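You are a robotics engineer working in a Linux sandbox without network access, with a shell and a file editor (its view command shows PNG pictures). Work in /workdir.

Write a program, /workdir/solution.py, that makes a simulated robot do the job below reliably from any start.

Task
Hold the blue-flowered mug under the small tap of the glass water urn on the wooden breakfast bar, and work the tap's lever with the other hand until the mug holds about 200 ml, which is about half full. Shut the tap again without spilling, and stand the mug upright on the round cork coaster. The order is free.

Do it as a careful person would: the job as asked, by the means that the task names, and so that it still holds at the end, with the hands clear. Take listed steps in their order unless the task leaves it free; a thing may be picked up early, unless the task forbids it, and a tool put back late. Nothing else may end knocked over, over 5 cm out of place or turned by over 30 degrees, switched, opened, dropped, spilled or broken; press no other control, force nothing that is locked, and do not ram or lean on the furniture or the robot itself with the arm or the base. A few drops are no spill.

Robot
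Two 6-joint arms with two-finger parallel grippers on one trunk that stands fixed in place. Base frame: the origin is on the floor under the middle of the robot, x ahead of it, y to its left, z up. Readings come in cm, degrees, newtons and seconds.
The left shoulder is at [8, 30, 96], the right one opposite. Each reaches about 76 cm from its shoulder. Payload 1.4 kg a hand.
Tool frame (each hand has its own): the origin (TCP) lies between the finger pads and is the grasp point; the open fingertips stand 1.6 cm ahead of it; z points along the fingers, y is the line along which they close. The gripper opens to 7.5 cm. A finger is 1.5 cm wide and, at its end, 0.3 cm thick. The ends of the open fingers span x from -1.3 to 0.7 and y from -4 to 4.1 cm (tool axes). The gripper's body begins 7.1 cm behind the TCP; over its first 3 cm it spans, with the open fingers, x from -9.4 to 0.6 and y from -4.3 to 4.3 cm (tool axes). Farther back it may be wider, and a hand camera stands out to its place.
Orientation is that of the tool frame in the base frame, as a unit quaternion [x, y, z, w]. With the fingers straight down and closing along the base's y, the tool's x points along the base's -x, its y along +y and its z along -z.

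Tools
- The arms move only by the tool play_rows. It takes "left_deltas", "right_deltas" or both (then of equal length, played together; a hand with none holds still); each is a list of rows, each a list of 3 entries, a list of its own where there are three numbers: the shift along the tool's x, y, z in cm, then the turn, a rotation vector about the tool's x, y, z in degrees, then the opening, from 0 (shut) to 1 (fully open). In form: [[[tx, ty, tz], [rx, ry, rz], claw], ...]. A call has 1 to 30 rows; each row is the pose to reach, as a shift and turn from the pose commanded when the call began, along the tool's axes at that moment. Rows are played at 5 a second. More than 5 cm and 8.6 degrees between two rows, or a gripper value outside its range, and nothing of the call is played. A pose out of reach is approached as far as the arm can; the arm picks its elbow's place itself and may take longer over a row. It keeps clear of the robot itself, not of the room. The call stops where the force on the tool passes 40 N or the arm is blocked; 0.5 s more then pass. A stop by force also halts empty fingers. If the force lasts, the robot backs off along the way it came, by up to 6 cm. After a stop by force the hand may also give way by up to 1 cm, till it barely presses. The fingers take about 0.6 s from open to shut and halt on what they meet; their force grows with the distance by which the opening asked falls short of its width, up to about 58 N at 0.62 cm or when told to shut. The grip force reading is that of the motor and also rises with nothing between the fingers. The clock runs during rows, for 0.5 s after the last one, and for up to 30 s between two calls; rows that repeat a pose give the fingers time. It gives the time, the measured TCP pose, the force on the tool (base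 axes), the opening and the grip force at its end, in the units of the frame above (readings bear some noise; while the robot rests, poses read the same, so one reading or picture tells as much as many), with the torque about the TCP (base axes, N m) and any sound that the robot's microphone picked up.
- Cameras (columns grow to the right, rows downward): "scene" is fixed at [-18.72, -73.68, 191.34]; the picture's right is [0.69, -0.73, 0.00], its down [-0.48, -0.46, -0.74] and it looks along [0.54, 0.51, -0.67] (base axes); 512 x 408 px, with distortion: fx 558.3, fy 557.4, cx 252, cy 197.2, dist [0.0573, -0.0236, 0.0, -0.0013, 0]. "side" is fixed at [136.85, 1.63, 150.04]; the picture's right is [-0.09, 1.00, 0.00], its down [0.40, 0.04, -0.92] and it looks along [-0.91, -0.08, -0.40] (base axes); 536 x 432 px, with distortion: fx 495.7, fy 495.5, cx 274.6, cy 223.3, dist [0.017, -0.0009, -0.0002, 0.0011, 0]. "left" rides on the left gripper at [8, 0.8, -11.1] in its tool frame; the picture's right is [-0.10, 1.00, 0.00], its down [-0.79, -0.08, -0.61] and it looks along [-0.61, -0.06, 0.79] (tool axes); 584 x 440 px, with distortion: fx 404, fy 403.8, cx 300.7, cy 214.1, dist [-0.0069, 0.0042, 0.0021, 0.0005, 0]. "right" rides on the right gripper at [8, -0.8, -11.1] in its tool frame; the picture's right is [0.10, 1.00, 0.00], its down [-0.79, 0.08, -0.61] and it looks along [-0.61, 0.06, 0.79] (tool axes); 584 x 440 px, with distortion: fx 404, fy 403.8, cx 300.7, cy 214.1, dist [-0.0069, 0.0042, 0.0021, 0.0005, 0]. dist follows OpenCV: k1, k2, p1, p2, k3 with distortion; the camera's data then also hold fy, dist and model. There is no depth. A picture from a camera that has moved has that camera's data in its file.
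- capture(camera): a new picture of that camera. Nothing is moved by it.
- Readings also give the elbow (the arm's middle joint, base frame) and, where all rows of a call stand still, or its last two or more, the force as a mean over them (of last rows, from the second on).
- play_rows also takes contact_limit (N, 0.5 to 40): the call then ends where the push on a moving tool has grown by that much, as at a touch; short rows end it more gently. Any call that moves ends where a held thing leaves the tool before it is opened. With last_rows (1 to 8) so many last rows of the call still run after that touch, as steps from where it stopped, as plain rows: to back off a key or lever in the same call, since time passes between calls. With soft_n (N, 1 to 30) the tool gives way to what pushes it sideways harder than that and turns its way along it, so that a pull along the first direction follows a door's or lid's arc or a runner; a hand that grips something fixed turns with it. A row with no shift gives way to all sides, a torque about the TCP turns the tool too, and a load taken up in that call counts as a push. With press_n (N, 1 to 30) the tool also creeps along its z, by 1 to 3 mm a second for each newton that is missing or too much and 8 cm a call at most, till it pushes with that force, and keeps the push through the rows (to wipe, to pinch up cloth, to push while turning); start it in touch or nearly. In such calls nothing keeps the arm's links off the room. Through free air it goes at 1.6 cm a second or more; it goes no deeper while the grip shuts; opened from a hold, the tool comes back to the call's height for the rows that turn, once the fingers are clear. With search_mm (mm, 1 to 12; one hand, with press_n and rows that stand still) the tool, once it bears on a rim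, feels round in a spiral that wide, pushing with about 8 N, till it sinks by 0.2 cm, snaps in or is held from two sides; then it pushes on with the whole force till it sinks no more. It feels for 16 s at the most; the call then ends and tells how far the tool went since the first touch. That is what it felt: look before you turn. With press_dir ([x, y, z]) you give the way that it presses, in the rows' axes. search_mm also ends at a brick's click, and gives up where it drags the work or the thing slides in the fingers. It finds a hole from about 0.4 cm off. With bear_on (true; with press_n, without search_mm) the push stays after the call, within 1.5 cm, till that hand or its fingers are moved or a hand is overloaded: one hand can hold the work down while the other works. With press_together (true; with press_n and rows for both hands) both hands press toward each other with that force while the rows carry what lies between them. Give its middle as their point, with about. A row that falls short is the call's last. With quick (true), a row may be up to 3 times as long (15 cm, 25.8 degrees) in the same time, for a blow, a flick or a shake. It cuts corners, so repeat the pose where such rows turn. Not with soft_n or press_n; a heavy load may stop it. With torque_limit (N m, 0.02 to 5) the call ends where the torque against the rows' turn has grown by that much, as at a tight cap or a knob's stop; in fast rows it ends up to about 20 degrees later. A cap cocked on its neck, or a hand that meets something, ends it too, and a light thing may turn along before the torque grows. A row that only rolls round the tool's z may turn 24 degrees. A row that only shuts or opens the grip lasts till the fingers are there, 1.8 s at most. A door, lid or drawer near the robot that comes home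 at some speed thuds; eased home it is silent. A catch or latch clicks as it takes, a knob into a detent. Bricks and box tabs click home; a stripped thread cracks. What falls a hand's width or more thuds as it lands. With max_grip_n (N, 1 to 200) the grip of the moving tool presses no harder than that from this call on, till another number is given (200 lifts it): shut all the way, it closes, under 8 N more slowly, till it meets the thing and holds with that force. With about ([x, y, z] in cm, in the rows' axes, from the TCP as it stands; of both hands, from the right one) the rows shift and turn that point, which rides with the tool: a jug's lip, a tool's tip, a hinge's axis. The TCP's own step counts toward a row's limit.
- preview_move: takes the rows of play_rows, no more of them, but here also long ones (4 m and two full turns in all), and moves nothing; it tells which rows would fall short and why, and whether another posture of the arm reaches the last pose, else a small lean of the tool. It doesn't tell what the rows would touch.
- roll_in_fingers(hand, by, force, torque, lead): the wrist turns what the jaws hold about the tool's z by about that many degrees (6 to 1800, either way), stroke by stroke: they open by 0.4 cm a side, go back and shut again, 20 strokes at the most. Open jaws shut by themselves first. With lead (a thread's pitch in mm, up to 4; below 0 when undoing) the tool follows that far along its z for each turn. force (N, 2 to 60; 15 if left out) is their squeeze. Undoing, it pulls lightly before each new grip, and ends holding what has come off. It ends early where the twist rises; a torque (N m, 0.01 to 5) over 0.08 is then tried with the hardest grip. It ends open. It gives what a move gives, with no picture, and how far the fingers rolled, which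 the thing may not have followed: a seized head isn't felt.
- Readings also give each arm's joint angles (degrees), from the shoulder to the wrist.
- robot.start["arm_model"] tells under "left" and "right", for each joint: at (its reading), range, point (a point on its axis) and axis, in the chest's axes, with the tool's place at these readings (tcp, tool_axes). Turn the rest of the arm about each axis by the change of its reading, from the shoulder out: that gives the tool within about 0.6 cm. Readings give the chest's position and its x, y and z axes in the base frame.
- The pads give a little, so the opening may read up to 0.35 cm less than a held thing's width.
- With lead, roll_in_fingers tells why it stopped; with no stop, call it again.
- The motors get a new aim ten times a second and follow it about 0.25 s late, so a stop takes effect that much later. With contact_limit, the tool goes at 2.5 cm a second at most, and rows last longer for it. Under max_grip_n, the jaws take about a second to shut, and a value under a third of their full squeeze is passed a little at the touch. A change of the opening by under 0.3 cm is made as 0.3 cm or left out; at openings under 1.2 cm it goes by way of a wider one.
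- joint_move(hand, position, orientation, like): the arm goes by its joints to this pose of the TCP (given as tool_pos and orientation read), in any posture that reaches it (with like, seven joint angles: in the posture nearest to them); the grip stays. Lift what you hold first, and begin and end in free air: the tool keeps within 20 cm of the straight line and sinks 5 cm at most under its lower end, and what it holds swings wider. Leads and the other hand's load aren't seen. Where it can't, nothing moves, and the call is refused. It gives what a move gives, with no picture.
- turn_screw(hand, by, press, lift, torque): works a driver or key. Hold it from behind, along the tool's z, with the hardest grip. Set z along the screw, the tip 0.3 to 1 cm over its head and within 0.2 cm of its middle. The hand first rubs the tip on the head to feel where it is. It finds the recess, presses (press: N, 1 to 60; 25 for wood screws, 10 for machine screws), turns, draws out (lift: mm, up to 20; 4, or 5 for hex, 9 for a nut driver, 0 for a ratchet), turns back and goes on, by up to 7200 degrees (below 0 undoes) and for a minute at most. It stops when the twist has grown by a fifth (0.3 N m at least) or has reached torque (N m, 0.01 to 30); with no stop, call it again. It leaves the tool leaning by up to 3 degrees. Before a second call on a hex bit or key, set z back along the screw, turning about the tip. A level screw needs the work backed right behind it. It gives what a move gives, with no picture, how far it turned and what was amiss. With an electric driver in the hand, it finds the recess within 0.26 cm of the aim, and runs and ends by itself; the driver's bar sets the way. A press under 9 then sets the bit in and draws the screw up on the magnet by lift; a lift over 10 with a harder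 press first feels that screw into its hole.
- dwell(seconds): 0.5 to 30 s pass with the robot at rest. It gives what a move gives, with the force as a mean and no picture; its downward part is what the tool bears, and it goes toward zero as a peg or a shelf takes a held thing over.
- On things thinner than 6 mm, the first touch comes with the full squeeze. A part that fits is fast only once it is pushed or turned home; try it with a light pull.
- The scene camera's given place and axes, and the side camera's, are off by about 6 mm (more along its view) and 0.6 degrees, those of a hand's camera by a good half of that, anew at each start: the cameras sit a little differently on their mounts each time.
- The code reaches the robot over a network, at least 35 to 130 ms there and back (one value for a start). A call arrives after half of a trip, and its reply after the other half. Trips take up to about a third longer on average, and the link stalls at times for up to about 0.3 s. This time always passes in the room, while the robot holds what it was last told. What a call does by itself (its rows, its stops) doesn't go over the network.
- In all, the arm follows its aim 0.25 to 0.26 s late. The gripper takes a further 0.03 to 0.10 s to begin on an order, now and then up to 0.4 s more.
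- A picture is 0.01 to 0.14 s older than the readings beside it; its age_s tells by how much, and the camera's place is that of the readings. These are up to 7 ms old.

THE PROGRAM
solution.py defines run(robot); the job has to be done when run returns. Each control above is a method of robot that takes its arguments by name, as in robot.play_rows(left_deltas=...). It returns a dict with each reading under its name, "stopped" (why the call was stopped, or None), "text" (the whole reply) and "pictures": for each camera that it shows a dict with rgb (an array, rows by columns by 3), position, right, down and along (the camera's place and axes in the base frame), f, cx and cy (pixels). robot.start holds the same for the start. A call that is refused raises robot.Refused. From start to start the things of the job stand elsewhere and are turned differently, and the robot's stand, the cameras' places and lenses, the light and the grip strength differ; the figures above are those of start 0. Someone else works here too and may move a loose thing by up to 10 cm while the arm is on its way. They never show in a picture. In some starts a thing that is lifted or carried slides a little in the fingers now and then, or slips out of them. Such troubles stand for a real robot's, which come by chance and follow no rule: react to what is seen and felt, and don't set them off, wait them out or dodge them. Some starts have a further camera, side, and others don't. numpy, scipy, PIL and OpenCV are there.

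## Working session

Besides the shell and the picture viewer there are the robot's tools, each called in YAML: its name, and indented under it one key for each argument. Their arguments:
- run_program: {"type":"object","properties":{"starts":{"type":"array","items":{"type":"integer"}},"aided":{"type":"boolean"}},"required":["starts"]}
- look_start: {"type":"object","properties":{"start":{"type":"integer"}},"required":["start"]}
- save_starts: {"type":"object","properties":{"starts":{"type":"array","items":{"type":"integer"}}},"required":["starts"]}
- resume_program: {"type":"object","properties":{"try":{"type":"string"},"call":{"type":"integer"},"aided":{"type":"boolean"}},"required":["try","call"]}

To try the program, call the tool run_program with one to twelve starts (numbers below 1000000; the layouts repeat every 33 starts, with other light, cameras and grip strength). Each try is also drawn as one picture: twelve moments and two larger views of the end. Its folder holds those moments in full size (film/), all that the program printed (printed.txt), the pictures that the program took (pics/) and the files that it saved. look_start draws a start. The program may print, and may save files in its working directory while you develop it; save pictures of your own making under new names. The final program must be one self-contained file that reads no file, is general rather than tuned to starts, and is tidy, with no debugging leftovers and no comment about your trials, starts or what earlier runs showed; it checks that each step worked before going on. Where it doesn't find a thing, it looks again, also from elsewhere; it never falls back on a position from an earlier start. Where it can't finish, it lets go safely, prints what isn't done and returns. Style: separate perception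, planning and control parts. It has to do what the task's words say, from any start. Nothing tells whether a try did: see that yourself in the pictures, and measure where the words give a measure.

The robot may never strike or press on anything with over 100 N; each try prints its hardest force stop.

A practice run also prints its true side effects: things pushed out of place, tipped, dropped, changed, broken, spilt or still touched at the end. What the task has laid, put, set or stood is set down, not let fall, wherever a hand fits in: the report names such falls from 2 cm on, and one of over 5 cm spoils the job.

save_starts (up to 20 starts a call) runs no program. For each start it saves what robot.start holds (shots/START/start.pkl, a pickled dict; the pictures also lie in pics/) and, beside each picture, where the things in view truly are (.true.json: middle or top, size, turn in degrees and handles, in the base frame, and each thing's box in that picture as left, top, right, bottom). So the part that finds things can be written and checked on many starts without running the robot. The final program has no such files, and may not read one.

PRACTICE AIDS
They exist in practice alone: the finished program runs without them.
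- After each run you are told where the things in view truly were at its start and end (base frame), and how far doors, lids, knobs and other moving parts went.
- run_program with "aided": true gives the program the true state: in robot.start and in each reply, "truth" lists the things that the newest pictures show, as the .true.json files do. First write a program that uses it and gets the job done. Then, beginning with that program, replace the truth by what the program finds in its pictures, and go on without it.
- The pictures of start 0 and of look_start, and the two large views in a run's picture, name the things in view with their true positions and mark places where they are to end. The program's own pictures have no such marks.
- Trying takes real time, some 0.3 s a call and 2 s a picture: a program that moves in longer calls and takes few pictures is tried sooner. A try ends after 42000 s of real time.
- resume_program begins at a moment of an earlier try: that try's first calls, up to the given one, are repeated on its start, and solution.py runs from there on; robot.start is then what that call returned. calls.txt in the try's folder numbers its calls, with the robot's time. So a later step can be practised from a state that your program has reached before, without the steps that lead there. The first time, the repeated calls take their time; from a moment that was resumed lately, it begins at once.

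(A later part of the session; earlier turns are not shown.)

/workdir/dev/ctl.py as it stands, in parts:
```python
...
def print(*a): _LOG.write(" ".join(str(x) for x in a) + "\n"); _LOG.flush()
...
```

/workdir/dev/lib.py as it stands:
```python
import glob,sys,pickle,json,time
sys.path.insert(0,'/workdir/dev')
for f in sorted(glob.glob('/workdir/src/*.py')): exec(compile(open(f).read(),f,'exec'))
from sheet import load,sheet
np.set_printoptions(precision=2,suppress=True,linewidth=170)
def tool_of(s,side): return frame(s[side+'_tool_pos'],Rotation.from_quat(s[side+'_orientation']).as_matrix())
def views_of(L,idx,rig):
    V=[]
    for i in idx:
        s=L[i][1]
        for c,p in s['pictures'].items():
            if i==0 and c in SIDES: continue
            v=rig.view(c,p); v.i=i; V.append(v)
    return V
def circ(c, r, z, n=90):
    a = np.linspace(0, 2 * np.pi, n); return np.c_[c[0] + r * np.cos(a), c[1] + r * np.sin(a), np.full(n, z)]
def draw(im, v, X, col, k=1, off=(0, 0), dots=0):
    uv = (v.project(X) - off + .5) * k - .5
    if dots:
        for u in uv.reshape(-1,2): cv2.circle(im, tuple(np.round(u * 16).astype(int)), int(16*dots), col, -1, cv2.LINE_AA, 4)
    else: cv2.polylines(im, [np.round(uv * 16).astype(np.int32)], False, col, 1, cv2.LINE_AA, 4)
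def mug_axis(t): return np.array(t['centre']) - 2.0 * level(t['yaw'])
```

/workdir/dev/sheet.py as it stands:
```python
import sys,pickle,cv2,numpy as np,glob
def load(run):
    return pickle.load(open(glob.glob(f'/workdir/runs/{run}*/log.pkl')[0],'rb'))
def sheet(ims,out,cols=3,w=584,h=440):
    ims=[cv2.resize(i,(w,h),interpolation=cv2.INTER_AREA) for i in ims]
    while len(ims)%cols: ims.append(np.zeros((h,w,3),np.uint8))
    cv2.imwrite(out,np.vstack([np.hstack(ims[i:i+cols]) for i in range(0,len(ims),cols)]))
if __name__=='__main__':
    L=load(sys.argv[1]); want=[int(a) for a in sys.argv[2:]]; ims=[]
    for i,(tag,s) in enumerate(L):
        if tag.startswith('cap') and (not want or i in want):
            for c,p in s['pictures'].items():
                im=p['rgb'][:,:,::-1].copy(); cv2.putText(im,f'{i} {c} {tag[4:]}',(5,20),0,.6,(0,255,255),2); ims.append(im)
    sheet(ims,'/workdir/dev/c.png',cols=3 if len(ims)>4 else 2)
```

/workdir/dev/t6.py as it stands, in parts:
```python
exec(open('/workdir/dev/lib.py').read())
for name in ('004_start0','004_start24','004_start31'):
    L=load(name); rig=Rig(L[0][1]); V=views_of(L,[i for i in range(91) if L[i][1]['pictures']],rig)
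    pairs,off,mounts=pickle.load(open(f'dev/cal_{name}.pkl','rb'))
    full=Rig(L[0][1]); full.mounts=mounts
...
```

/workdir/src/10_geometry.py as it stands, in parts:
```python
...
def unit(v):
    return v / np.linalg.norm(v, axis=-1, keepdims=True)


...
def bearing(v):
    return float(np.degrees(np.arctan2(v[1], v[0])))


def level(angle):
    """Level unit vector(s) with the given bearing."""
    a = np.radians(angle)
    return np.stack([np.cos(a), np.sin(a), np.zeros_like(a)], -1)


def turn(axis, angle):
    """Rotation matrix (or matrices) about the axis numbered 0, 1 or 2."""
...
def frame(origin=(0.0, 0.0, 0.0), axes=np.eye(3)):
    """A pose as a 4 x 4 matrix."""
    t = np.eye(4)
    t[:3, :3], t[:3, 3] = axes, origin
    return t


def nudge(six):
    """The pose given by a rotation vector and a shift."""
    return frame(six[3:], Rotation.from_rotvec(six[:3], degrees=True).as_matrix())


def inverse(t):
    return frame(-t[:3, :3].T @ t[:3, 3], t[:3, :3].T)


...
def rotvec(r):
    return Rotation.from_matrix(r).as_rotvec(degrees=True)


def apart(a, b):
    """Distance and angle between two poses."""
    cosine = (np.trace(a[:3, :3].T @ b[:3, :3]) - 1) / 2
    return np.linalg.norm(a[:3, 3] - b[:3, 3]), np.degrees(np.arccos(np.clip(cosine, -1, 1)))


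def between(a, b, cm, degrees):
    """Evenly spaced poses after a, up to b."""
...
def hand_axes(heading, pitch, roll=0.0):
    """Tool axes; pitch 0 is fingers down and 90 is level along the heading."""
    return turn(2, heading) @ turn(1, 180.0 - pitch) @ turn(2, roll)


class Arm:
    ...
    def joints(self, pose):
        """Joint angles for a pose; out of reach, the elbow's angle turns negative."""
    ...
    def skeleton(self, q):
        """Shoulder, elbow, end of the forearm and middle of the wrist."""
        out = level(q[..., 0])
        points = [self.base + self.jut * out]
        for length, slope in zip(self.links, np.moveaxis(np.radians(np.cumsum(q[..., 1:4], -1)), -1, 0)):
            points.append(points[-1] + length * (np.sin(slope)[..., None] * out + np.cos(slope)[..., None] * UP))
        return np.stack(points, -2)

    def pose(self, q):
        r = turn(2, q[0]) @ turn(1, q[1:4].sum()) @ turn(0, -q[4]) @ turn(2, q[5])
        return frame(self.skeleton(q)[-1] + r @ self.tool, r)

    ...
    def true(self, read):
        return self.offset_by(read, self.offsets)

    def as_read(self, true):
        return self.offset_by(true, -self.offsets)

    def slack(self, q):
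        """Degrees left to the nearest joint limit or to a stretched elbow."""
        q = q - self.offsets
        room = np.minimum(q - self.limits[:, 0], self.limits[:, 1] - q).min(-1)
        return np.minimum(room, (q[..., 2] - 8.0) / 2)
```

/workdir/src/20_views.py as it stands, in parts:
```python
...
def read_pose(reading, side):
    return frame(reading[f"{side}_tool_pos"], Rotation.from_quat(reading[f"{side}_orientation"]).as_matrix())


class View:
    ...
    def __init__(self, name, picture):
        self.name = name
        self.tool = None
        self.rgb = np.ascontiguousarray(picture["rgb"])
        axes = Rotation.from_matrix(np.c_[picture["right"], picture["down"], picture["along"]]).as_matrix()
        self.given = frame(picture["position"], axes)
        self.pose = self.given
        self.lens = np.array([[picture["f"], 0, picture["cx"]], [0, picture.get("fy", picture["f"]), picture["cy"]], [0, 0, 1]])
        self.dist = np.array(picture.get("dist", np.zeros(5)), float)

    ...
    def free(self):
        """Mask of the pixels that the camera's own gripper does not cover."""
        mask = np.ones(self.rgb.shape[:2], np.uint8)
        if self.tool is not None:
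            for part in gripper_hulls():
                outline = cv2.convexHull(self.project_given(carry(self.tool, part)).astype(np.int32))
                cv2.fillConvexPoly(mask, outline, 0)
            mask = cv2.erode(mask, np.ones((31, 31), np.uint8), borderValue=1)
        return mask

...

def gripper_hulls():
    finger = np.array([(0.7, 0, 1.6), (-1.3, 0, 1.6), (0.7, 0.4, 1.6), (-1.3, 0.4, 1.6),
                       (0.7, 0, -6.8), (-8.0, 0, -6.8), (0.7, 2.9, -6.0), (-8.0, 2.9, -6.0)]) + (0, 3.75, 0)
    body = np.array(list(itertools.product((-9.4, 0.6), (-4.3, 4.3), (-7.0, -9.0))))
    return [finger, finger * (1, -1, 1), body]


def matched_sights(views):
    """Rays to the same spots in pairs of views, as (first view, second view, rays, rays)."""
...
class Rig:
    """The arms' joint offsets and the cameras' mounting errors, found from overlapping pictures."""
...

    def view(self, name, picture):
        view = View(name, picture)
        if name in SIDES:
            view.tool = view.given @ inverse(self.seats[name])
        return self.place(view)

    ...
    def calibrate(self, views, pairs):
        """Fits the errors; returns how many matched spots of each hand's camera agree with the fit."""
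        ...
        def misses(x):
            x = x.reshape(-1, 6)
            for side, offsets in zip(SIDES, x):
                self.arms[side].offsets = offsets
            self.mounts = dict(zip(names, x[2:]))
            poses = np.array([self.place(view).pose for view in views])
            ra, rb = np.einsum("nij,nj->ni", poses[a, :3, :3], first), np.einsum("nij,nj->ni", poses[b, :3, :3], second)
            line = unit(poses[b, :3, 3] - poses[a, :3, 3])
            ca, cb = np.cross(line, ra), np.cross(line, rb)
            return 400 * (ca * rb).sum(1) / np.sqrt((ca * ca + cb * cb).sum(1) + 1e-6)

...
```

```bash
cd /workdir; cat > dev/t7.py <<'E'
exec(open('/workdir/dev/lib.py').read())
def fit(name,mode):
    L=load(name); rig=Rig(L[0][1]); V=views_of(L,[i for i in range(91) if L[i][1]['pictures']],rig)
    pairs,off,mounts=pickle.load(open(f'dev/cal_{name}.pkl','rb'))
    pairs=[(a,b,f[::3],s[::3]) for a,b,f,s in pairs]
    a, b = (np.concatenate([[p[k]] * len(p[2]) for p in pairs]) for k in (0, 1)); first, second = (np.vstack([p[k] for p in pairs]) for k in (2, 3))
    names=['left','right','scene','side']
    for v in V:
        if v.tool is not None:
            A=rig.arms[v.name]; v.q=A.joints(v.tool); T0=A.pose(v.q); v.Jr=np.zeros((3,6)); v.Jp=np.zeros((3,6))
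            for j in range(6):
                T=A.pose(v.q+.01*np.eye(6)[j]); v.Jr[:,j]=rotvec(T[:3,:3]@T0[:3,:3].T)*100; v.Jp[:,j]=(T-T0)[:3,3]*100
            sk=A.skeleton(v.q); P=np.array([(sk[0]+sk[1])/2,(sk[1]+sk[2])/2,sk[3],T0[:3,3]]); m=np.array([1.2,1.,1.,.4])
            v.tau=np.array([0 if j==0 else sum(m[k]*np.cross(P[k]-sk[min(j-1,3)],-UP)@v.Jr[:,j] for k in range(min(j-1,3),4)) for j in range(6)])/100
    spread=np.r_[[1,.8,.8,3,3,4]*2,[.25,.25,.25,.2,.2,.3]*2,[.4,.4,.4,.4,.4,.7]*2,[1]*3,[1]*3,[3]*6]
    def misses(x):
        X=x[:36].reshape(6,6); ps=[]
        for v in V:
            k=names.index(v.name); P=v.given@nudge(X[2+k])
            if v.tool is not None:
                A=rig.arms[v.name]; d=X[k]+(x[42:48]*v.tau if 's' in mode else 0); T=A.pose(v.q+d)@inverse(A.pose(v.q))@v.tool
                if 'k' in mode: T[:3,3]-=v.Jp[:,3:]@(X[k][3:]*x[36:39])
                if 'c' in mode: T[:3,3]-=v.Jp[:,3:]@(X[k][3:])
                P=T@inverse(v.tool)@P
            ps.append(P)
        poses=np.array(ps)
        ra, rb = np.einsum("nij,nj->ni", poses[a, :3, :3], first), np.einsum("nij,nj->ni", poses[b, :3, :3], second)
        line = unit(poses[b, :3, 3] - poses[a, :3, 3]); ca, cb = np.cross(line, ra), np.cross(line, rb)
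        return 400 * (ca * rb).sum(1) / np.sqrt((ca * ca + cb * cb).sum(1) + 1e-6)
    def cost(x,sc):
        e=misses(x)/sc; return np.r_[0.5*np.sign(e)*np.sqrt(np.log1p(e*e)),x/spread]
    x=np.r_[off['left'],off['right'],np.concatenate([mounts[n] for n in names]),np.zeros(12)]
    for sc in (3,1): r=least_squares(cost,x,args=(sc,),x_scale=spread,max_nfev=12); x=r.x
    print(name,mode,round(r.cost,1),np.median(np.abs(misses(x))).round(3),'L',x[:6],x[12:18],'R',x[6:12],x[18:24],'k',x[36:39],'sag',x[43:48],flush=True)
for name in ('004_start0','004_start24','004_start31'):
    for mode in ('','c','k','s','cs'): fit(name,mode)
E
time python3 dev/t7.py
```

```text
004_start0  454.2 0.475 L [ 0.57  0.56 -0.47  0.26  3.63  2.75] [-0.58 -0.05 -0.01 -0.03  0.22 -0.62] R [ 1.55  0.57 -0.4  -3.42  1.26  6.02] [-0.04 -0.03  0.1  -0.21  0.1   0.1 ] k [0. 0. 0.] sag [0. 0. 0. 0. 0.]
004_start0 c 574.8 0.6 L [ 0.66  0.77 -1.6   1.19  3.87  2.76] [-0.66 -0.   -0.02  0.12  0.25 -1.1 ] R [ 1.61  1.04 -3.01 -1.41  1.33  6.09] [-0.05  0.04  0.02  0.19  0.3   0.24] k [0. 0. 0.] sag [0. 0. 0. 0. 0.]
004_start0 k 453.5 0.472 L [ 0.59  0.57 -0.47  0.25  3.62  2.77] [-0.58 -0.04 -0.03  0.04  0.21 -0.62] R [ 1.56  0.49 -0.23 -3.49  1.27  6.07] [-0.03  0.01  0.05 -0.04  0.09  0.1 ] k [-0.05 -0.01  0.38] sag [0. 0. 0. 0. 0.]
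004_start0 s 434.7 0.426 L [ 0.53 -0.21  0.53  0.06  3.6   2.77] [-0.54 -0.05 -0.01 -0.03  0.17 -0.45] R [ 1.51 -0.23  0.82 -3.86  1.27  5.99] [ 0.01 -0.02  0.11 -0.21  0.02  0.28] k [-0. -0. -0.] sag [ 0.46 -0.96  2.88  3.33  2.33]
004_start0 cs 540.2 0.544 L [ 0.62 -0.46 -0.68  1.47  3.81  2.78] [-0.58 -0.   -0.02  0.11  0.21 -0.86] R [ 1.58  0.03 -2.11 -1.4   1.33  6.05] [0.03 0.05 0.03 0.19 0.23 0.49] k [ 0. -0. -0.] sag [ 0.67 -1.46  4.98  4.74  1.09]
004_start24  442.1 0.499 L [-0.59  0.59  0.1  -3.66  0.52 -0.4 ] [-0.32 -0.06 -0.11  0.15  0.34 -0.81] R [-0.25  0.67 -0.01 -1.36  0.05  0.31] [-0.02 -0.02  0.21 -0.5  -0.08  0.08] k [0. 0. 0.] sag [0. 0. 0. 0. 0.]
004_start24 c 468.1 0.499 L [-0.65  1.37 -2.86 -1.49  0.63 -0.53] [-0.31 -0.04 -0.07  0.15  0.6  -0.81] R [-0.01  0.67 -1.36 -0.03  0.06  0.39] [-0.03  0.02  0.15 -0.49  0.05  0.01] k [0. 0. 0.] sag [0. 0. 0. 0. 0.]
004_start24 k 441.1 0.497 L [-0.61  0.58  0.18 -3.75  0.5  -0.42] [-0.31 -0.06 -0.11  0.15  0.34 -0.76] R [-0.22  0.72  0.01 -1.42  0.04  0.34] [-0.02  0.    0.18 -0.5  -0.09  0.09] k [ 0.05 -0.59  0.44] sag [0. 0. 0. 0. 0.]
004_start24 s 412.4 0.437 L [-0.7  -0.14  0.71 -3.74  0.5  -0.38] [-0.23 -0.05 -0.1   0.14  0.28 -0.57] R [-0.41 -0.04  0.74 -1.57  0.03  0.29] [ 0.04 -0.02  0.2  -0.5  -0.17  0.31] k [ 0. -0. -0.] sag [ 0.5  -0.82  3.72  3.79 -0.11]
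004_start24 cs 444.8 0.468 L [-0.77  0.58 -2.94 -1.07  0.62 -0.5 ] [-0.23 -0.03 -0.06  0.14  0.57 -0.62] R [-0.14 -0.06 -1.39  0.31  0.03  0.38] [ 0.03  0.01  0.14 -0.48 -0.01  0.18] k [0. 0. 0.] sag [ 0.43 -0.08  2.44  2.71  0.24]
004_start31  369.8 0.45 L [ 1.52  0.97  0.35 -1.13 -2.51  0.71] [-0.06  0.17  0.13  0.03  0.26 -0.19] R [ 0.28  1.11 -0.23 -2.92  2.64 -3.15] [-0.22  0.02 -0.13  0.3   0.22 -1.03] k [0. 0. 0.] sag [0. 0. 0. 0. 0.]
004_start31 c 481.6 0.608 L [ 0.78  0.69  0.03 -0.63 -2.75  0.65] [-0.    0.17  0.1   0.12  0.3   0.08] R [ 0.97  1.5  -1.77 -1.99  2.89 -3.02] [-0.12 -0.01  0.   -0.01  0.23 -0.63] k [0. 0. 0.] sag [0. 0. 0. 0. 0.]
004_start31 k 365.9 0.439 L [ 1.62  0.85  0.58 -1.26 -2.58  0.72] [-0.04  0.17  0.12  0.06  0.24 -0.15] R [ 0.35  0.87  0.14 -3.07  2.73 -3.24] [-0.21 -0.02 -0.08  0.15  0.15 -1.02] k [-0.15  0.15  0.76] sag [0. 0. 0. 0. 0.]
004_start31 s 346.1 0.411 L [ 1.46  0.15  1.04 -1.2  -2.48  0.72] [0.01 0.17 0.12 0.04 0.19 0.07] R [ 0.36  0.44  0.43 -3.08  2.64 -3.17] [-0.12  0.02 -0.14  0.31  0.15 -0.78] k [ 0.  0. -0.] sag [ 0.51 -0.9   4.3   3.97  1.48]
004_start31 cs 468.0 0.581 L [ 0.78  0.53 -0.39 -0.41 -2.71  0.59] [0.06 0.17 0.11 0.09 0.21 0.22] R [ 0.94  1.45 -2.23 -1.81  2.84 -2.98] [-0.05 -0.02 -0.02  0.02  0.19 -0.52] k [-0.  0. -0.] sag [ 0.09 -0.54  4.86  2.61  0.85]
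real	1m44.918s
user	2m8.718s
sys	0m0.510s
```

```bash
cd /workdir; cat > dev/t8.py <<'E'
exec(open('/workdir/dev/lib.py').read())
L=load('004_start0'); rig=Rig(L[0][1]); A=rig.arms['right']; seat=rig.seats['right']
print(seat)
for p,h,pi,ro in [((32,-36,122),10,50,-100),((36,-38,120),-20,50,-95),((34,-16,122),0,55,-105),((34,-15,120),-25,50,-95),((34,-28,134),5,70,-110),((36,-24,116),10,35,-45),((36,-24,118),25,50,0),((34,-22,116),0,35,70),((34,-20,120),-15,45,-70)]:
    T=frame(p,hand_axes(h,pi,ro)); q=A.joints(T); C=T@seat; d=C[:3,2]
    print(p,h,pi,ro,'q',q.round(),'slack',A.slack(q).round(),'eye',C[:3,3].round(),'az',round(bearing(d)),'el',np.degrees(np.arcsin(d[2])).round(),'hit',(C[:3,3]+d*(98-C[2,3])/d[2]).round())
E
python3 dev/t8.py
```

```text
[[  0.1   -0.79  -0.61   8.02]
 [  1.     0.08   0.06  -0.86]
 [ -0.    -0.61   0.79 -11.08]
 [  0.     0.     0.     1.  ]]
(32, -36, 122) 10 50 -100 q [ -18.  -28.   73.   89.   21. -119.] slack -1.0 eye [ 26. -45. 131.] az 60 el -39.0 hit [ 47. -10.  98.]
(36, -38, 120) -20 50 -95 q [  2. -20.  74.  77. -16. -81.] slack 25.0 eye [ 26. -43. 128.] az 28 el -36.0 hit [ 62. -23.  98.]
(34, -16, 122) 0 55 -105 q [ 53. -10.  66.  84. -41. -68.] slack 18.0 eye [ 27. -24. 131.] az 48 el -39.0 hit [54.  6. 98.]
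(34, -15, 120) -25 50 -95 q [ 54.  16.  33. 117. -49. -23.] slack -15.0 eye [ 24. -19. 128.] az 23 el -36.0 hit [61. -3. 98.]
(34, -28, 134) 5 70 -110 q [  22.  -24.   58.   76.  -16. -104.] slack 14.0 eye [ 25. -36. 141.] az 45 el -31.0 hit [75. 14. 98.]
(36, -24, 116) 10 35 -45 q [ 19.  -5.  58.  92.  -5. -37.] slack 9.0 eye [ 27. -32. 122.] az 42 el -25.0 hit [65.  2. 98.]
(36, -24, 118) 25 50 0 q [  5. -14.  66.  79.  15. -13.] slack 22.0 eye [ 24. -31. 119.] az 28 el -2.0 hit [465. 208.  98.]
(34, -22, 116) 0 35 70 q [ 11. -14.  68.  92.  -6.  79.] slack 10.0 eye [ 25. -15. 123.] az -39 el -30.0 hit [ 59. -43.  98.]
(34, -20, 120) -15 45 -70 q [ 42.   2.  46. 104. -36. -23.] slack -2.0 eye [ 23. -25. 126.] az 27 el -27.0 hit [73.  0. 98.]
```

```bash
cd /workdir; cat > src/60_control.py <<'E'


# =====================================================================
# Control
# =====================================================================

class Hands:
    """Moves the two hands to true poses and takes pictures."""

    def __init__(self, robot, rig):
        self.robot, self.rig = robot, rig
        self.reading = robot.start
        self.claw = dict.fromkeys(SIDES, 1.0)

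    def pose(self, side):
        return self.rig.arms[side].true(read_pose(self.reading, side))

    def joints(self, side):
        return self.rig.arms[side].joints(self.pose(side))

    def gap(self, side):
        return self.reading[f"{side}_finger_gap"]

    def look(self, name):
        picture = self.robot.capture(camera=name)["pictures"][name]
        return self.rig.view(name, picture, self.gap(name) if name in SIDES else None)

    def play(self, paths, **options):
        """Plays one pose a row for each hand named; returns why the robot stopped, if it did."""
        count = max(map(len, paths.values()))
        base = {side: read_pose(self.reading, side) for side in paths}
        for first in range(0, count, 30):
            rows = {}
            for side, path in paths.items():
                aims = [self.rig.arms[side].as_read(path[min(k, len(path) - 1)]) for k in range(first, min(first + 30, count))]
                steps = [inverse(base[side]) @ aim for aim in aims]
                rows[f"{side}_deltas"] = [[s[:3, 3].tolist(), rotvec(s[:3, :3]).tolist(), self.claw[side]] for s in steps]
                base[side] = aims[-1]
            self.reading = self.robot.play_rows(**rows, **options)
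            if self.reading["stopped"]:
                break
        return self.reading["stopped"]

    def straight(self, side, goals, cm=1.5, degrees=4.0, **options):
        path = [self.pose(side)]
        for goal in goals:
            path += between(path[-1], goal, cm, degrees)
        return self.play({side: path[1:]}, **options)

    def settle(self, side, goal, within=0.15, tries=4):
        """Takes up what joint friction leaves of a move."""
        for _ in range(tries):
            far, angle = apart(self.pose(side), goal)
            if far < within and angle < 1.2:
                break
            self.straight(side, [goal], cm=0.4, degrees=1.0)

    def fingers(self, side, gap, **options):
        self.claw[side] = float(np.clip(gap / 7.5, 0.0, 1.0))
        self.play({side: [self.pose(side)] * 3}, **options)
        return self.gap(side)
E
python3 - <<'E'
s=open('/workdir/src/20_views.py').read()
s=s.replace('''        self.tool = None
''','''        self.tool = self.gap = None
''').replace('def view(self, name, picture):','def view(self, name, picture, gap=None):').replace("view.tool = view.given @ inverse(self.seats[name])","view.tool, view.gap = view.given @ inverse(self.seats[name]), gap")
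s=s.replace('gripper_hulls():\n                outline','gripper_hulls(self.gap):\n                outline').replace('def gripper_hulls():','def gripper_hulls(gap):').replace('(0, 3.75, 0)','(0, gap / 2, 0)')
open('/workdir/src/20_views.py','w').write(s)
s=open('/workdir/dev/lib.py').read()
s=s.replace("v=rig.view(c,p)","v=rig.view(c,p,last(L,i).get(c+'_finger_gap'))").replace("def views_of","def last(L,i): return next(s for _,s in L[i::-1] if 'clock' in s and 'left_tool_pos' in s)\ndef truth(L,i=None): return {t['name']:t for _,s in L[:None if i is None else i+1] for t in s.get('truth') or []}\ndef views_of")
open('/workdir/dev/lib.py','w').write(s)
E
cat > dev/rec.py <<'E'


import pickle, time
np.set_printoptions(precision=2, suppress=True, linewidth=160)
_OUT = open("out.txt", "w")
def note(*a):
    _OUT.write(" ".join(str(x) for x in a) + "\n"); _OUT.flush()
class Rec:
    def __init__(self, robot):
        self._r = robot; self.start = robot.start; self.Refused = robot.Refused; self.log = [("start", robot.start)]
        self.truth = {t["name"]: t for t in robot.start.get("truth") or []}
    def __getattr__(self, name):
        def call(**kw):
            s = getattr(self._r, name)(**kw)
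            s = dict(s); s["_kw"] = kw
            self.log.append(("cap:" if name == "capture" else name, s))
            self.truth.update({t["name"]: t for t in s.get("truth") or []})
            if s.get("stopped"): note("STOP", len(self.log) - 1, s["stopped"])
            return s
        return call
    def save(self):
        pickle.dump(self.log, open("log.pkl", "wb"))
def show(h, side, tag=""):
    s = h.reading
    note(f"#{len(h.robot.log)-1} [{s['clock']:.1f}] {tag} {side} p={h.pose(side)[:3,3]} F={s[side+'_contact_force']} gap={s[side+'_finger_gap']} g={s[side+'_grasp_force']}")
def jpath(arm, q0, q1, cm=3.0, deg=6.0):
    n = 1
    while True:
        P = [arm.pose(q0 + (q1 - q0) * s) for s in np.arange(n + 1) / n]
        w = max(max(a / cm, b / deg) for a, b in (apart(x, y) for x, y in zip(P, P[1:])))
        if w <= 1: return P[1:]
        n = max(n + 1, int(n * w))
SURVEY = [((36, 38, 120), 20, 50, 95, 1), ((34, 18, 122), 0, 55, 105, 0), ((34, 28, 134), -5, 70, 110, 0), ((36, 24, 116), -10, 42, 45, 1),
          ((36, 26, 118), -35, 55, 0, 1), ((34, 26, 117), 0, 42, -75, 0), ((34, 34, 118), -15, 50, 75, 0)]
def survey(h, calibrate=True):
    rig = h.rig; SG = {"left": 1, "right": -1}
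    views = [rig.view(n, p) for n, p in h.robot.start["pictures"].items() if n not in SIDES]
    paths = {}
    for s in SIDES:
        T = h.pose(s); a = frame((28, T[1, 3], 90), T[:3, :3]); b = frame((28, T[1, 3], 104), hand_axes(0, 20)); c = frame((30, 34 * SG[s], 116), hand_axes(0, 50, 30 * SG[s]))
        paths[s] = between(T, a, 3, 6) + between(a, b, 3, 6) + between(b, c, 3, 6)
    h.play(paths)
    for (x, y, z), hd, pi, ro, claw in SURVEY:
        h.claw = dict.fromkeys(SIDES, 1.0 if claw else 0.0)
        h.play({s: jpath(rig.arms[s], h.joints(s), rig.arms[s].joints(frame((x, y * SG[s], z), hand_axes(hd * SG[s], pi, ro * SG[s])))) for s in SIDES})
        views += [h.look(s) for s in SIDES]
    if calibrate:
        note(rig.calibrate(views, matched_sights(views)), [rig.arms[s].offsets for s in SIDES], rig.mounts)
    return views
def look_pose(rig, side, target, dist, azim, elev, tilt=8):
    c = np.array(target) + dist * (level(azim) * np.cos(np.radians(elev)) + UP * np.sin(np.radians(elev)))
    al = unit(np.array(target) - c); r = unit(np.cross(al, UP)); out = []
    for sp in range(0, 360, 10):
        T = frame(c, np.c_[r, np.cross(al, r), al] @ turn(2, sp) @ turn(0, -tilt)) @ inverse(rig.seats[side])
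        out.append((rig.arms[side].slack(rig.arms[side].joints(T)), T))
    return max(out, key=lambda o: o[0])
def jgo(h, side, T, **kw):
    arm = h.rig.arms[side]; return h.play({side: jpath(arm, h.joints(side), arm.joints(T), **kw)})
E
cat > dev/e3.py <<'E'
def run(robot):
    robot = Rec(robot); h = Hands(robot, Rig(robot.start))
    try:
        survey(h, False)
        for n in robot.start["pictures"]:
            if n not in SIDES: h.look(n)
    finally:
        robot.save()
E
cat > dev/mk.sh <<'E'
#!/bin/bash
cd /workdir; cat src/*.py dev/rec.py "$@" > solution.py; python3 -m py_compile solution.py
E
dev/mk.sh dev/e3.py
```

```text
(no output)
```

run_program:
  starts: [33,34,35,36,37,38,39,40,41,42,43,44]
  aided: true

```text
start 33: the program ran to its end; ended at 29 s after 24 calls; force stops 0; side effects: none; picture: runs/005_start33/film.png
truly, at the start (base frame, cm): floral mug middle [62.4, -31.7, 100.0], turned 22.0 degrees; cork coaster middle [69.8, 10.4, 95.3], turned -142.0 degrees; water filter urn tap middle [57.9, -13.4, 113.1], turned to 0.0 degrees (shut 0.0, open 80.0)
truly, at the end (base frame, cm): floral mug middle [62.4, -31.7, 100.0], turned 22.0 degrees; cork coaster middle [69.8, 10.4, 95.3], turned -142.0 degrees; water filter urn tap middle [57.9, -13.4, 113.1], turned to 0.0 degrees (shut 0.0, open 80.0)
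truly, parts that move: water filter urn tap turns from 0 (shut) to 80 (open) degrees: 0 at the start, 0 to 0 on the way, 0 at the end

start 34: the program ran to its end; ended at 27 s after 24 calls; force stops 0; side effects: none; picture: runs/005_start34/film.png
truly, at the start (base frame, cm): floral mug middle [52.1, -19.6, 100.0], turned 46.0 degrees; cork coaster middle [51.1, 13.4, 95.3], turned -102.0 degrees
truly, at the end (base frame, cm): floral mug middle [52.1, -19.6, 100.0], turned 46.0 degrees; cork coaster middle [51.1, 13.4, 95.3], turned -102.0 degrees; water filter urn tap middle [60.7, 1.0, 113.1], turned to 0.0 degrees (shut 0.0, open 80.0)
truly, parts that move: water filter urn tap turns from 0 (shut) to 80 (open) degrees: 0 at the start, 0 to 0 on the way, 0 at the end

start 35: the program ran to its end; ended at 27 s after 24 calls; force stops 0; side effects: none; picture: runs/005_start35/film.png
truly, at the start (base frame, cm): floral mug middle [59.1, -29.1, 100.0], turned 133.0 degrees; cork coaster middle [60.2, 8.3, 95.3], turned -79.0 degrees; water filter urn tap middle [53.8, -9.0, 113.1], turned to 0.0 degrees (shut 0.0, open 80.0)
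truly, at the end (base frame, cm): floral mug middle [59.1, -29.1, 100.0], turned 133.0 degrees; cork coaster middle [60.2, 8.3, 95.3], turned -79.0 degrees; water filter urn tap middle [53.8, -9.0, 113.1], turned to 0.0 degrees (shut 0.0, open 80.0); water filter urn middle [65.4, -9.0, 107.5], turned -90.0 degrees
truly, parts that move: water filter urn tap turns from 0 (shut) to 80 (open) degrees: 0 at the start, 0 to 0 on the way, 0 at the end

start 36: the program ran to its end; ended at 27 s after 24 calls; force stops 0; side effects: none; picture: runs/005_start36/film.png
truly, at the start (base frame, cm): floral mug middle [58.5, -23.8, 100.0], turned 156.0 degrees; cork coaster middle [64.4, 19.6, 95.3], turned -172.0 degrees
truly, at the end (base frame, cm): floral mug middle [58.5, -23.8, 100.0], turned 156.0 degrees; cork coaster middle [64.4, 19.6, 95.3], turned -172.0 degrees; water filter urn tap middle [62.9, 1.1, 113.1], turned to 0.0 degrees (shut 0.0, open 80.0)
truly, parts that move: water filter urn tap turns from 0 (shut) to 80 (open) degrees: 0 at the start, 0 to 0 on the way, 0 at the end

start 37: the program ran to its end; ended at 27 s after 24 calls; force stops 0; side effects: none; picture: runs/005_start37/film.png
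truly, at the start (base frame, cm): floral mug middle [61.1, -15.7, 100.0], turned -141.0 degrees; cork coaster middle [48.9, 24.3, 95.3], turned 95.0 degrees; water filter urn tap middle [57.9, 11.8, 113.1], turned to 0.0 degrees (shut 0.0, open 80.0)
truly, at the end (base frame, cm): floral mug middle [61.1, -15.7, 100.0], turned -141.0 degrees; cork coaster middle [48.9, 24.3, 95.3], turned 95.0 degrees; water filter urn tap middle [57.9, 11.8, 113.1], turned to 0.0 degrees (shut 0.0, open 80.0)
truly, parts that move: water filter urn tap turns from 0 (shut) to 80 (open) degrees: 0 at the start, 0 to 0 on the way, 0 at the end

start 38: the program ran to its end; ended at 29 s after 24 calls; force stops 0; side effects: none; picture: runs/005_start38/film.png
truly, at the start (base frame, cm): floral mug middle [59.8, -17.2, 100.0], turned 97.0 degrees; cork coaster middle [55.4, 21.9, 95.3], turned -172.0 degrees; water filter urn tap middle [49.0, 1.0, 113.1], turned to 0.0 degrees (shut 0.0, open 80.0)
truly, at the end (base frame, cm): floral mug middle [59.8, -17.2, 100.0], turned 97.0 degrees; cork coaster middle [55.4, 21.9, 95.3], turned -172.0 degrees; water filter urn tap middle [49.0, 1.0, 113.1], turned to 0.0 degrees (shut 0.0, open 80.0)
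truly, parts that move: water filter urn tap turns from 0 (shut) to 80 (open) degrees: 0 at the start, 0 to 0 on the way, 0 at the end

start 39: the program ran to its end; ended at 26 s after 24 calls; force stops 0; side effects: none; picture: runs/005_start39/film.png
truly, at the start (base frame, cm): floral mug middle [64.7, -26.9, 100.0], turned -167.0 degrees; cork coaster middle [74.9, 15.4, 95.3], turned 105.0 degrees
truly, at the end (base frame, cm): floral mug middle [64.7, -26.9, 100.0], turned -167.0 degrees; cork coaster middle [74.9, 15.4, 95.3], turned 105.0 degrees; water filter urn tap middle [62.9, -9.9, 113.1], turned to 0.0 degrees (shut 0.0, open 80.0)
truly, parts that move: water filter urn tap turns from 0 (shut) to 80 (open) degrees: 0 at the start, 0 to 0 on the way, 0 at the end

start 40: the program ran to its end; ended at 26 s after 24 calls; force stops 0; side effects: none; picture: runs/005_start40/film.png
truly, at the start (base frame, cm): floral mug middle [65.1, -22.4, 100.0], turned 159.0 degrees; cork coaster middle [67.0, 14.7, 95.3], turned 15.0 degrees
truly, at the end (base frame, cm): floral mug middle [65.1, -22.4, 100.0], turned 159.0 degrees; cork coaster middle [67.0, 14.7, 95.3], turned 15.0 degrees
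truly, parts that move: water filter urn tap turns from 0 (shut) to 80 (open) degrees: 0 at the start, 0 to 0 on the way, 0 at the end

start 41: the program ran to its end; ended at 30 s after 24 calls; force stops 0; side effects: none; picture: runs/005_start41/film.png
truly, at the start (base frame, cm): floral mug middle [56.7, -32.7, 100.0], turned -33.0 degrees; cork coaster middle [75.3, 12.9, 95.3], turned -63.0 degrees; water filter urn tap middle [60.4, -7.4, 113.1], turned to 0.0 degrees (shut 0.0, open 80.0)
truly, at the end (base frame, cm): floral mug middle [56.7, -32.7, 100.0], turned -33.0 degrees; cork coaster middle [75.3, 12.9, 95.3], turned -63.0 degrees; water filter urn tap middle [60.4, -7.4, 113.1], turned to 0.0 degrees (shut 0.0, open 80.0); water filter urn middle [68.6, -15.6, 107.5], turned -135.0 degrees
truly, parts that move: water filter urn tap turns from 0 (shut) to 80 (open) degrees: 0 at the start, 0 to 0 on the way, 0 at the end

start 42: the program ran to its end; ended at 26 s after 24 calls; force stops 0; side effects: none; picture: runs/005_start42/film.png
truly, at the start (base frame, cm): floral mug middle [59.5, -22.9, 100.0], turned -47.0 degrees; cork coaster middle [63.1, 14.1, 95.3], turned 107.0 degrees
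truly, at the end (base frame, cm): floral mug middle [59.5, -22.9, 100.0], turned -47.0 degrees; cork coaster middle [63.1, 14.1, 95.3], turned 107.0 degrees; water filter urn tap middle [61.9, -4.0, 113.1], turned to 0.0 degrees (shut 0.0, open 80.0)
truly, parts that move: water filter urn tap turns from 0 (shut) to 80 (open) degrees: 0 at the start, 0 to 0 on the way, 0 at the end

start 43: the program ran to its end; ended at 28 s after 24 calls; force stops 0; side effects: none; picture: runs/005_start43/film.png
truly, at the start (base frame, cm): floral mug middle [71.0, -1.3, 100.0], turned 22.0 degrees; cork coaster middle [68.5, 35.4, 95.3], turned -55.0 degrees; water filter urn tap middle [57.9, 16.5, 113.1], turned to 0.0 degrees (shut 0.0, open 80.0)
truly, at the end (base frame, cm): floral mug middle [71.0, -1.3, 100.0], turned 22.0 degrees; cork coaster middle [68.5, 35.4, 95.3], turned -55.0 degrees; water filter urn tap middle [57.9, 16.5, 113.1], turned to 0.0 degrees (shut 0.0, open 80.0); water filter urn middle [69.5, 16.5, 107.5], turned -90.0 degrees
truly, parts that move: water filter urn tap turns from 0 (shut) to 80 (open) degrees: 0 at the start, 0 to 0 on the way, 0 at the end

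start 44: the program ran to its end; ended at 27 s after 24 calls; force stops 0; side effects: none; picture: runs/005_start44/film.png
truly, at the start (base frame, cm): floral mug middle [60.3, -24.2, 100.0], turned -70.0 degrees; cork coaster middle [74.1, 18.5, 95.3], turned -111.0 degrees
truly, at the end (base frame, cm): floral mug middle [60.3, -24.2, 100.0], turned -70.0 degrees; cork coaster middle [74.1, 18.5, 95.3], turned -111.0 degrees; water filter urn tap middle [66.4, -4.0, 113.1], turned to 0.0 degrees (shut 0.0, open 80.0)
truly, parts that move: water filter urn tap turns from 0 (shut) to 80 (open) degrees: 0 at the start, 0 to 0 on the way, 0 at the end
```

run_program:
  starts: [45,46,47,49,50,51,52,56,60,62,63,64]
  aided: true

```text
start 45: the program ran to its end; ended at 29 s after 24 calls; force stops 0; side effects: none; picture: runs/006_start45/film.png
truly, at the start (base frame, cm): floral mug middle [66.3, -41.5, 100.0], turned -30.0 degrees; cork coaster middle [63.7, -1.5, 95.3], turned -82.0 degrees; water filter urn tap middle [54.6, -19.0, 113.1], turned to 0.0 degrees (shut 0.0, open 80.0); water filter urn middle [66.2, -19.0, 107.5], turned -90.0 degrees
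truly, at the end (base frame, cm): floral mug middle [66.3, -41.5, 100.0], turned -30.0 degrees; cork coaster middle [63.7, -1.5, 95.3], turned -82.0 degrees; water filter urn tap middle [54.6, -19.0, 113.1], turned to 0.0 degrees (shut 0.0, open 80.0); water filter urn middle [66.2, -19.0, 107.5], turned -90.0 degrees
truly, parts that move: water filter urn tap turns from 0 (shut) to 80 (open) degrees: 0 at the start, 0 to 0 on the way, 0 at the end

start 46: the program ran to its end; ended at 28 s after 24 calls; force stops 0; side effects: none; picture: runs/006_start46/film.png
truly, at the start (base frame, cm): floral mug middle [61.9, -16.7, 100.0], turned 147.0 degrees; cork coaster middle [54.6, 11.2, 95.3], turned -78.0 degrees
truly, at the end (base frame, cm): floral mug middle [61.9, -16.7, 100.0], turned 147.0 degrees; cork coaster middle [54.6, 11.2, 95.3], turned -78.0 degrees; water filter urn tap middle [62.9, 1.5, 113.1], turned to 0.0 degrees (shut 0.0, open 80.0)
truly, parts that move: water filter urn tap turns from 0 (shut) to 80 (open) degrees: 0 at the start, 0 to 0 on the way, 0 at the end

start 47: the program ran to its end; ended at 29 s after 24 calls; force stops 0; side effects: none; picture: runs/006_start47/film.png
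truly, at the start (base frame, cm): floral mug middle [60.4, -20.7, 100.0], turned -178.0 degrees; cork coaster middle [53.8, 23.6, 95.3], turned -14.0 degrees; water filter urn tap middle [49.0, 1.0, 113.1], turned to 0.0 degrees (shut 0.0, open 80.0)
truly, at the end (base frame, cm): floral mug middle [60.4, -20.7, 100.0], turned -178.0 degrees; cork coaster middle [53.8, 23.6, 95.3], turned -14.0 degrees; water filter urn tap middle [49.0, 1.0, 113.1], turned to 0.0 degrees (shut 0.0, open 80.0)
truly, parts that move: water filter urn tap turns from 0 (shut) to 80 (open) degrees: 0 at the start, 0 to 0 on the way, 0 at the end

start 49: the program ran to its end; ended at 26 s after 24 calls; force stops 0; side effects: none; picture: runs/006_start49/film.png
truly, at the start (base frame, cm): floral mug middle [51.9, -15.2, 100.0], turned -4.0 degrees; cork coaster middle [54.0, 19.7, 95.3], turned 61.0 degrees; water filter urn tap middle [48.1, 1.0, 113.1], turned to 0.0 degrees (shut 0.0, open 80.0)
truly, at the end (base frame, cm): floral mug middle [51.9, -15.2, 100.0], turned -4.0 degrees; cork coaster middle [54.0, 19.7, 95.3], turned 61.0 degrees; water filter urn tap middle [48.1, 1.0, 113.1], turned to 0.0 degrees (shut 0.0, open 80.0); water filter urn middle [59.7, 1.0, 107.5], turned -90.0 degrees
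truly, parts that move: water filter urn tap turns from 0 (shut) to 80 (open) degrees: 0 at the start, 0 to 0 on the way, 0 at the end

start 50: the program ran to its end; ended at 27 s after 24 calls; force stops 0; side effects: none; picture: runs/006_start50/film.png
truly, at the start (base frame, cm): floral mug middle [51.2, -23.0, 100.0], turned 8.0 degrees; cork coaster middle [49.5, 13.9, 95.3], turned 106.0 degrees
truly, at the end (base frame, cm): floral mug middle [51.2, -23.0, 100.0], turned 8.0 degrees; cork coaster middle [49.5, 13.9, 95.3], turned 106.0 degrees; water filter urn tap middle [57.9, -3.3, 113.1], turned to 0.0 degrees (shut 0.0, open 80.0)
truly, parts that move: water filter urn tap turns from 0 (shut) to 80 (open) degrees: 0 at the start, 0 to 0 on the way, 0 at the end

start 51: the program ran to its end; ended at 27 s after 24 calls; force stops 0; side effects: none; picture: runs/006_start51/film.png
truly, at the start (base frame, cm): floral mug middle [53.0, -27.2, 100.0], turned -2.0 degrees; cork coaster middle [70.9, 17.1, 95.3], turned -36.0 degrees; water filter urn tap middle [58.4, -0.4, 113.1], turned to 0.0 degrees (shut 0.0, open 80.0)
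truly, at the end (base frame, cm): floral mug middle [53.0, -27.2, 100.0], turned -2.0 degrees; cork coaster middle [70.9, 17.1, 95.3], turned -36.0 degrees; water filter urn tap middle [58.4, -0.4, 113.1], turned to 0.0 degrees (shut 0.0, open 80.0); water filter urn middle [66.6, -8.6, 107.5], turned -135.0 degrees
truly, parts that move: water filter urn tap turns from 0 (shut) to 80 (open) degrees: 0 at the start, 0 to 0 on the way, 0 at the end

start 52: the program ran to its end; ended at 28 s after 24 calls; force stops 0; side effects: none; picture: runs/006_start52/film.png
truly, at the start (base frame, cm): floral mug middle [38.5, -19.4, 100.0], turned -38.0 degrees; cork coaster middle [68.7, 12.0, 95.3], turned -94.0 degrees; kitchen-side bar stool middle [53.7, -46.7, 34.5], turned 135.0 degrees; water filter urn middle [60.6, -16.5, 107.5], turned -135.0 degrees
truly, at the end (base frame, cm): floral mug middle [38.5, -19.4, 100.0], turned -38.0 degrees; cork coaster middle [68.7, 12.0, 95.3], turned -94.0 degrees; water filter urn tap middle [52.4, -8.3, 113.1], turned to 0.0 degrees (shut 0.0, open 80.0); water filter urn middle [60.6, -16.5, 107.5], turned -135.0 degrees
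truly, parts that move: water filter urn tap turns from 0 (shut) to 80 (open) degrees: 0 at the start, 0 to 0 on the way, 0 at the end

start 56: the program ran to its end; ended at 27 s after 24 calls; force stops 0; side effects: none; picture: runs/006_start56/film.png
truly, at the start (base frame, cm): floral mug middle [65.6, -29.1, 100.0], turned -77.0 degrees; cork coaster middle [54.4, 11.7, 95.3], turned -90.0 degrees; water filter urn tap middle [52.4, -9.0, 113.1], turned to 0.0 degrees (shut 0.0, open 80.0)
truly, at the end (base frame, cm): floral mug middle [65.6, -29.1, 100.0], turned -77.0 degrees; cork coaster middle [54.4, 11.7, 95.3], turned -90.0 degrees; water filter urn tap middle [52.4, -9.0, 113.1], turned to 0.0 degrees (shut 0.0, open 80.0); water filter urn middle [64.0, -9.0, 107.5], turned -90.0 degrees
truly, parts that move: water filter urn tap turns from 0 (shut) to 80 (open) degrees: 0 at the start, 0 to 0 on the way, 0 at the end

start 60: the program ran to its end; ended at 29 s after 24 calls; force stops 0; side effects: none; picture: runs/006_start60/film.png
truly, at the start (base frame, cm): floral mug middle [51.3, -31.1, 100.0], turned 118.0 degrees; cork coaster middle [71.3, 7.9, 95.3], turned -167.0 degrees
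truly, at the end (base frame, cm): floral mug middle [51.3, -31.1, 100.0], turned 118.0 degrees; cork coaster middle [71.3, 7.9, 95.3], turned -167.0 degrees; water filter urn tap middle [56.7, -5.8, 113.1], turned to 0.0 degrees (shut 0.0, open 80.0); water filter urn middle [64.9, -14.0, 107.5], turned -135.0 degrees
truly, parts that move: water filter urn tap turns from 0 (shut) to 80 (open) degrees: 0 at the start, 0 to 0 on the way, 0 at the end

start 62: the program ran to its end; ended at 27 s after 24 calls; force stops 0; side effects: none; picture: runs/006_start62/film.png
truly, at the start (base frame, cm): floral mug middle [62.1, -29.4, 100.0], turned -107.0 degrees; cork coaster middle [70.8, 9.9, 95.3], turned -145.0 degrees; water filter urn tap middle [57.2, -9.0, 113.1], turned to 0.0 degrees (shut 0.0, open 80.0); water filter urn middle [68.8, -9.0, 107.5], turned -90.0 degrees
truly, at the end (base frame, cm): floral mug middle [62.1, -29.4, 100.0], turned -107.0 degrees; cork coaster middle [70.8, 9.9, 95.3], turned -145.0 degrees; water filter urn tap middle [57.2, -9.0, 113.1], turned to 0.0 degrees (shut 0.0, open 80.0); water filter urn middle [68.8, -9.0, 107.5], turned -90.0 degrees
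truly, parts that move: water filter urn tap turns from 0 (shut) to 80 (open) degrees: 0 at the start, 0 to 0 on the way, 0 at the end

start 63: the program ran to its end; ended at 29 s after 24 calls; force stops 0; side effects: none; picture: runs/006_start63/film.png
truly, at the start (base frame, cm): floral mug middle [52.3, -28.9, 100.0], turned 180.0 degrees; cork coaster middle [58.4, 12.7, 95.3], turned -114.0 degrees; water filter urn tap middle [57.9, -7.5, 113.1], turned to 0.0 degrees (shut 0.0, open 80.0)
truly, at the end (base frame, cm): floral mug middle [52.3, -28.9, 100.0], turned 180.0 degrees; cork coaster middle [58.4, 12.7, 95.3], turned -114.0 degrees; water filter urn tap middle [57.9, -7.5, 113.1], turned to 0.0 degrees (shut 0.0, open 80.0)
truly, parts that move: water filter urn tap turns from 0 (shut) to 80 (open) degrees: 0 at the start, 0 to 0 on the way, 0 at the end

start 64: the program ran to its end; ended at 29 s after 24 calls; force stops 0; side effects: none; picture: runs/006_start64/film.png
truly, at the start (base frame, cm): floral mug middle [69.2, -32.3, 100.0], turned -78.0 degrees; cork coaster middle [49.2, 12.8, 95.3], turned -157.0 degrees; water filter urn tap middle [57.9, -1.6, 113.1], turned to 0.0 degrees (shut 0.0, open 80.0)
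truly, at the end (base frame, cm): floral mug middle [69.2, -32.3, 100.0], turned -78.0 degrees; cork coaster middle [49.2, 12.8, 95.3], turned -157.0 degrees; water filter urn tap middle [57.9, -1.6, 113.1], turned to 0.0 degrees (shut 0.0, open 80.0)
truly, parts that move: water filter urn tap turns from 0 (shut) to 80 (open) degrees: 0 at the start, 0 to 0 on the way, 0 at the end
```

```bash
cd /workdir; python3 - <<'E'
import sys; sys.path.insert(0,'dev')
from sheet import *
L=load('005_start41'); ims=[]
for i,(tag,s) in enumerate(L):
    if tag.startswith('cap'):
        for c,p in s['pictures'].items():
            im=p['rgb'][:,:,::-1].copy(); cv2.putText(im,f'{i} {c}',(5,30),0,1,(0,255,255),2); ims.append(im)
sheet(ims,'dev/c.png',cols=4,w=438,h=330)
E
```

```text
(no output)
```

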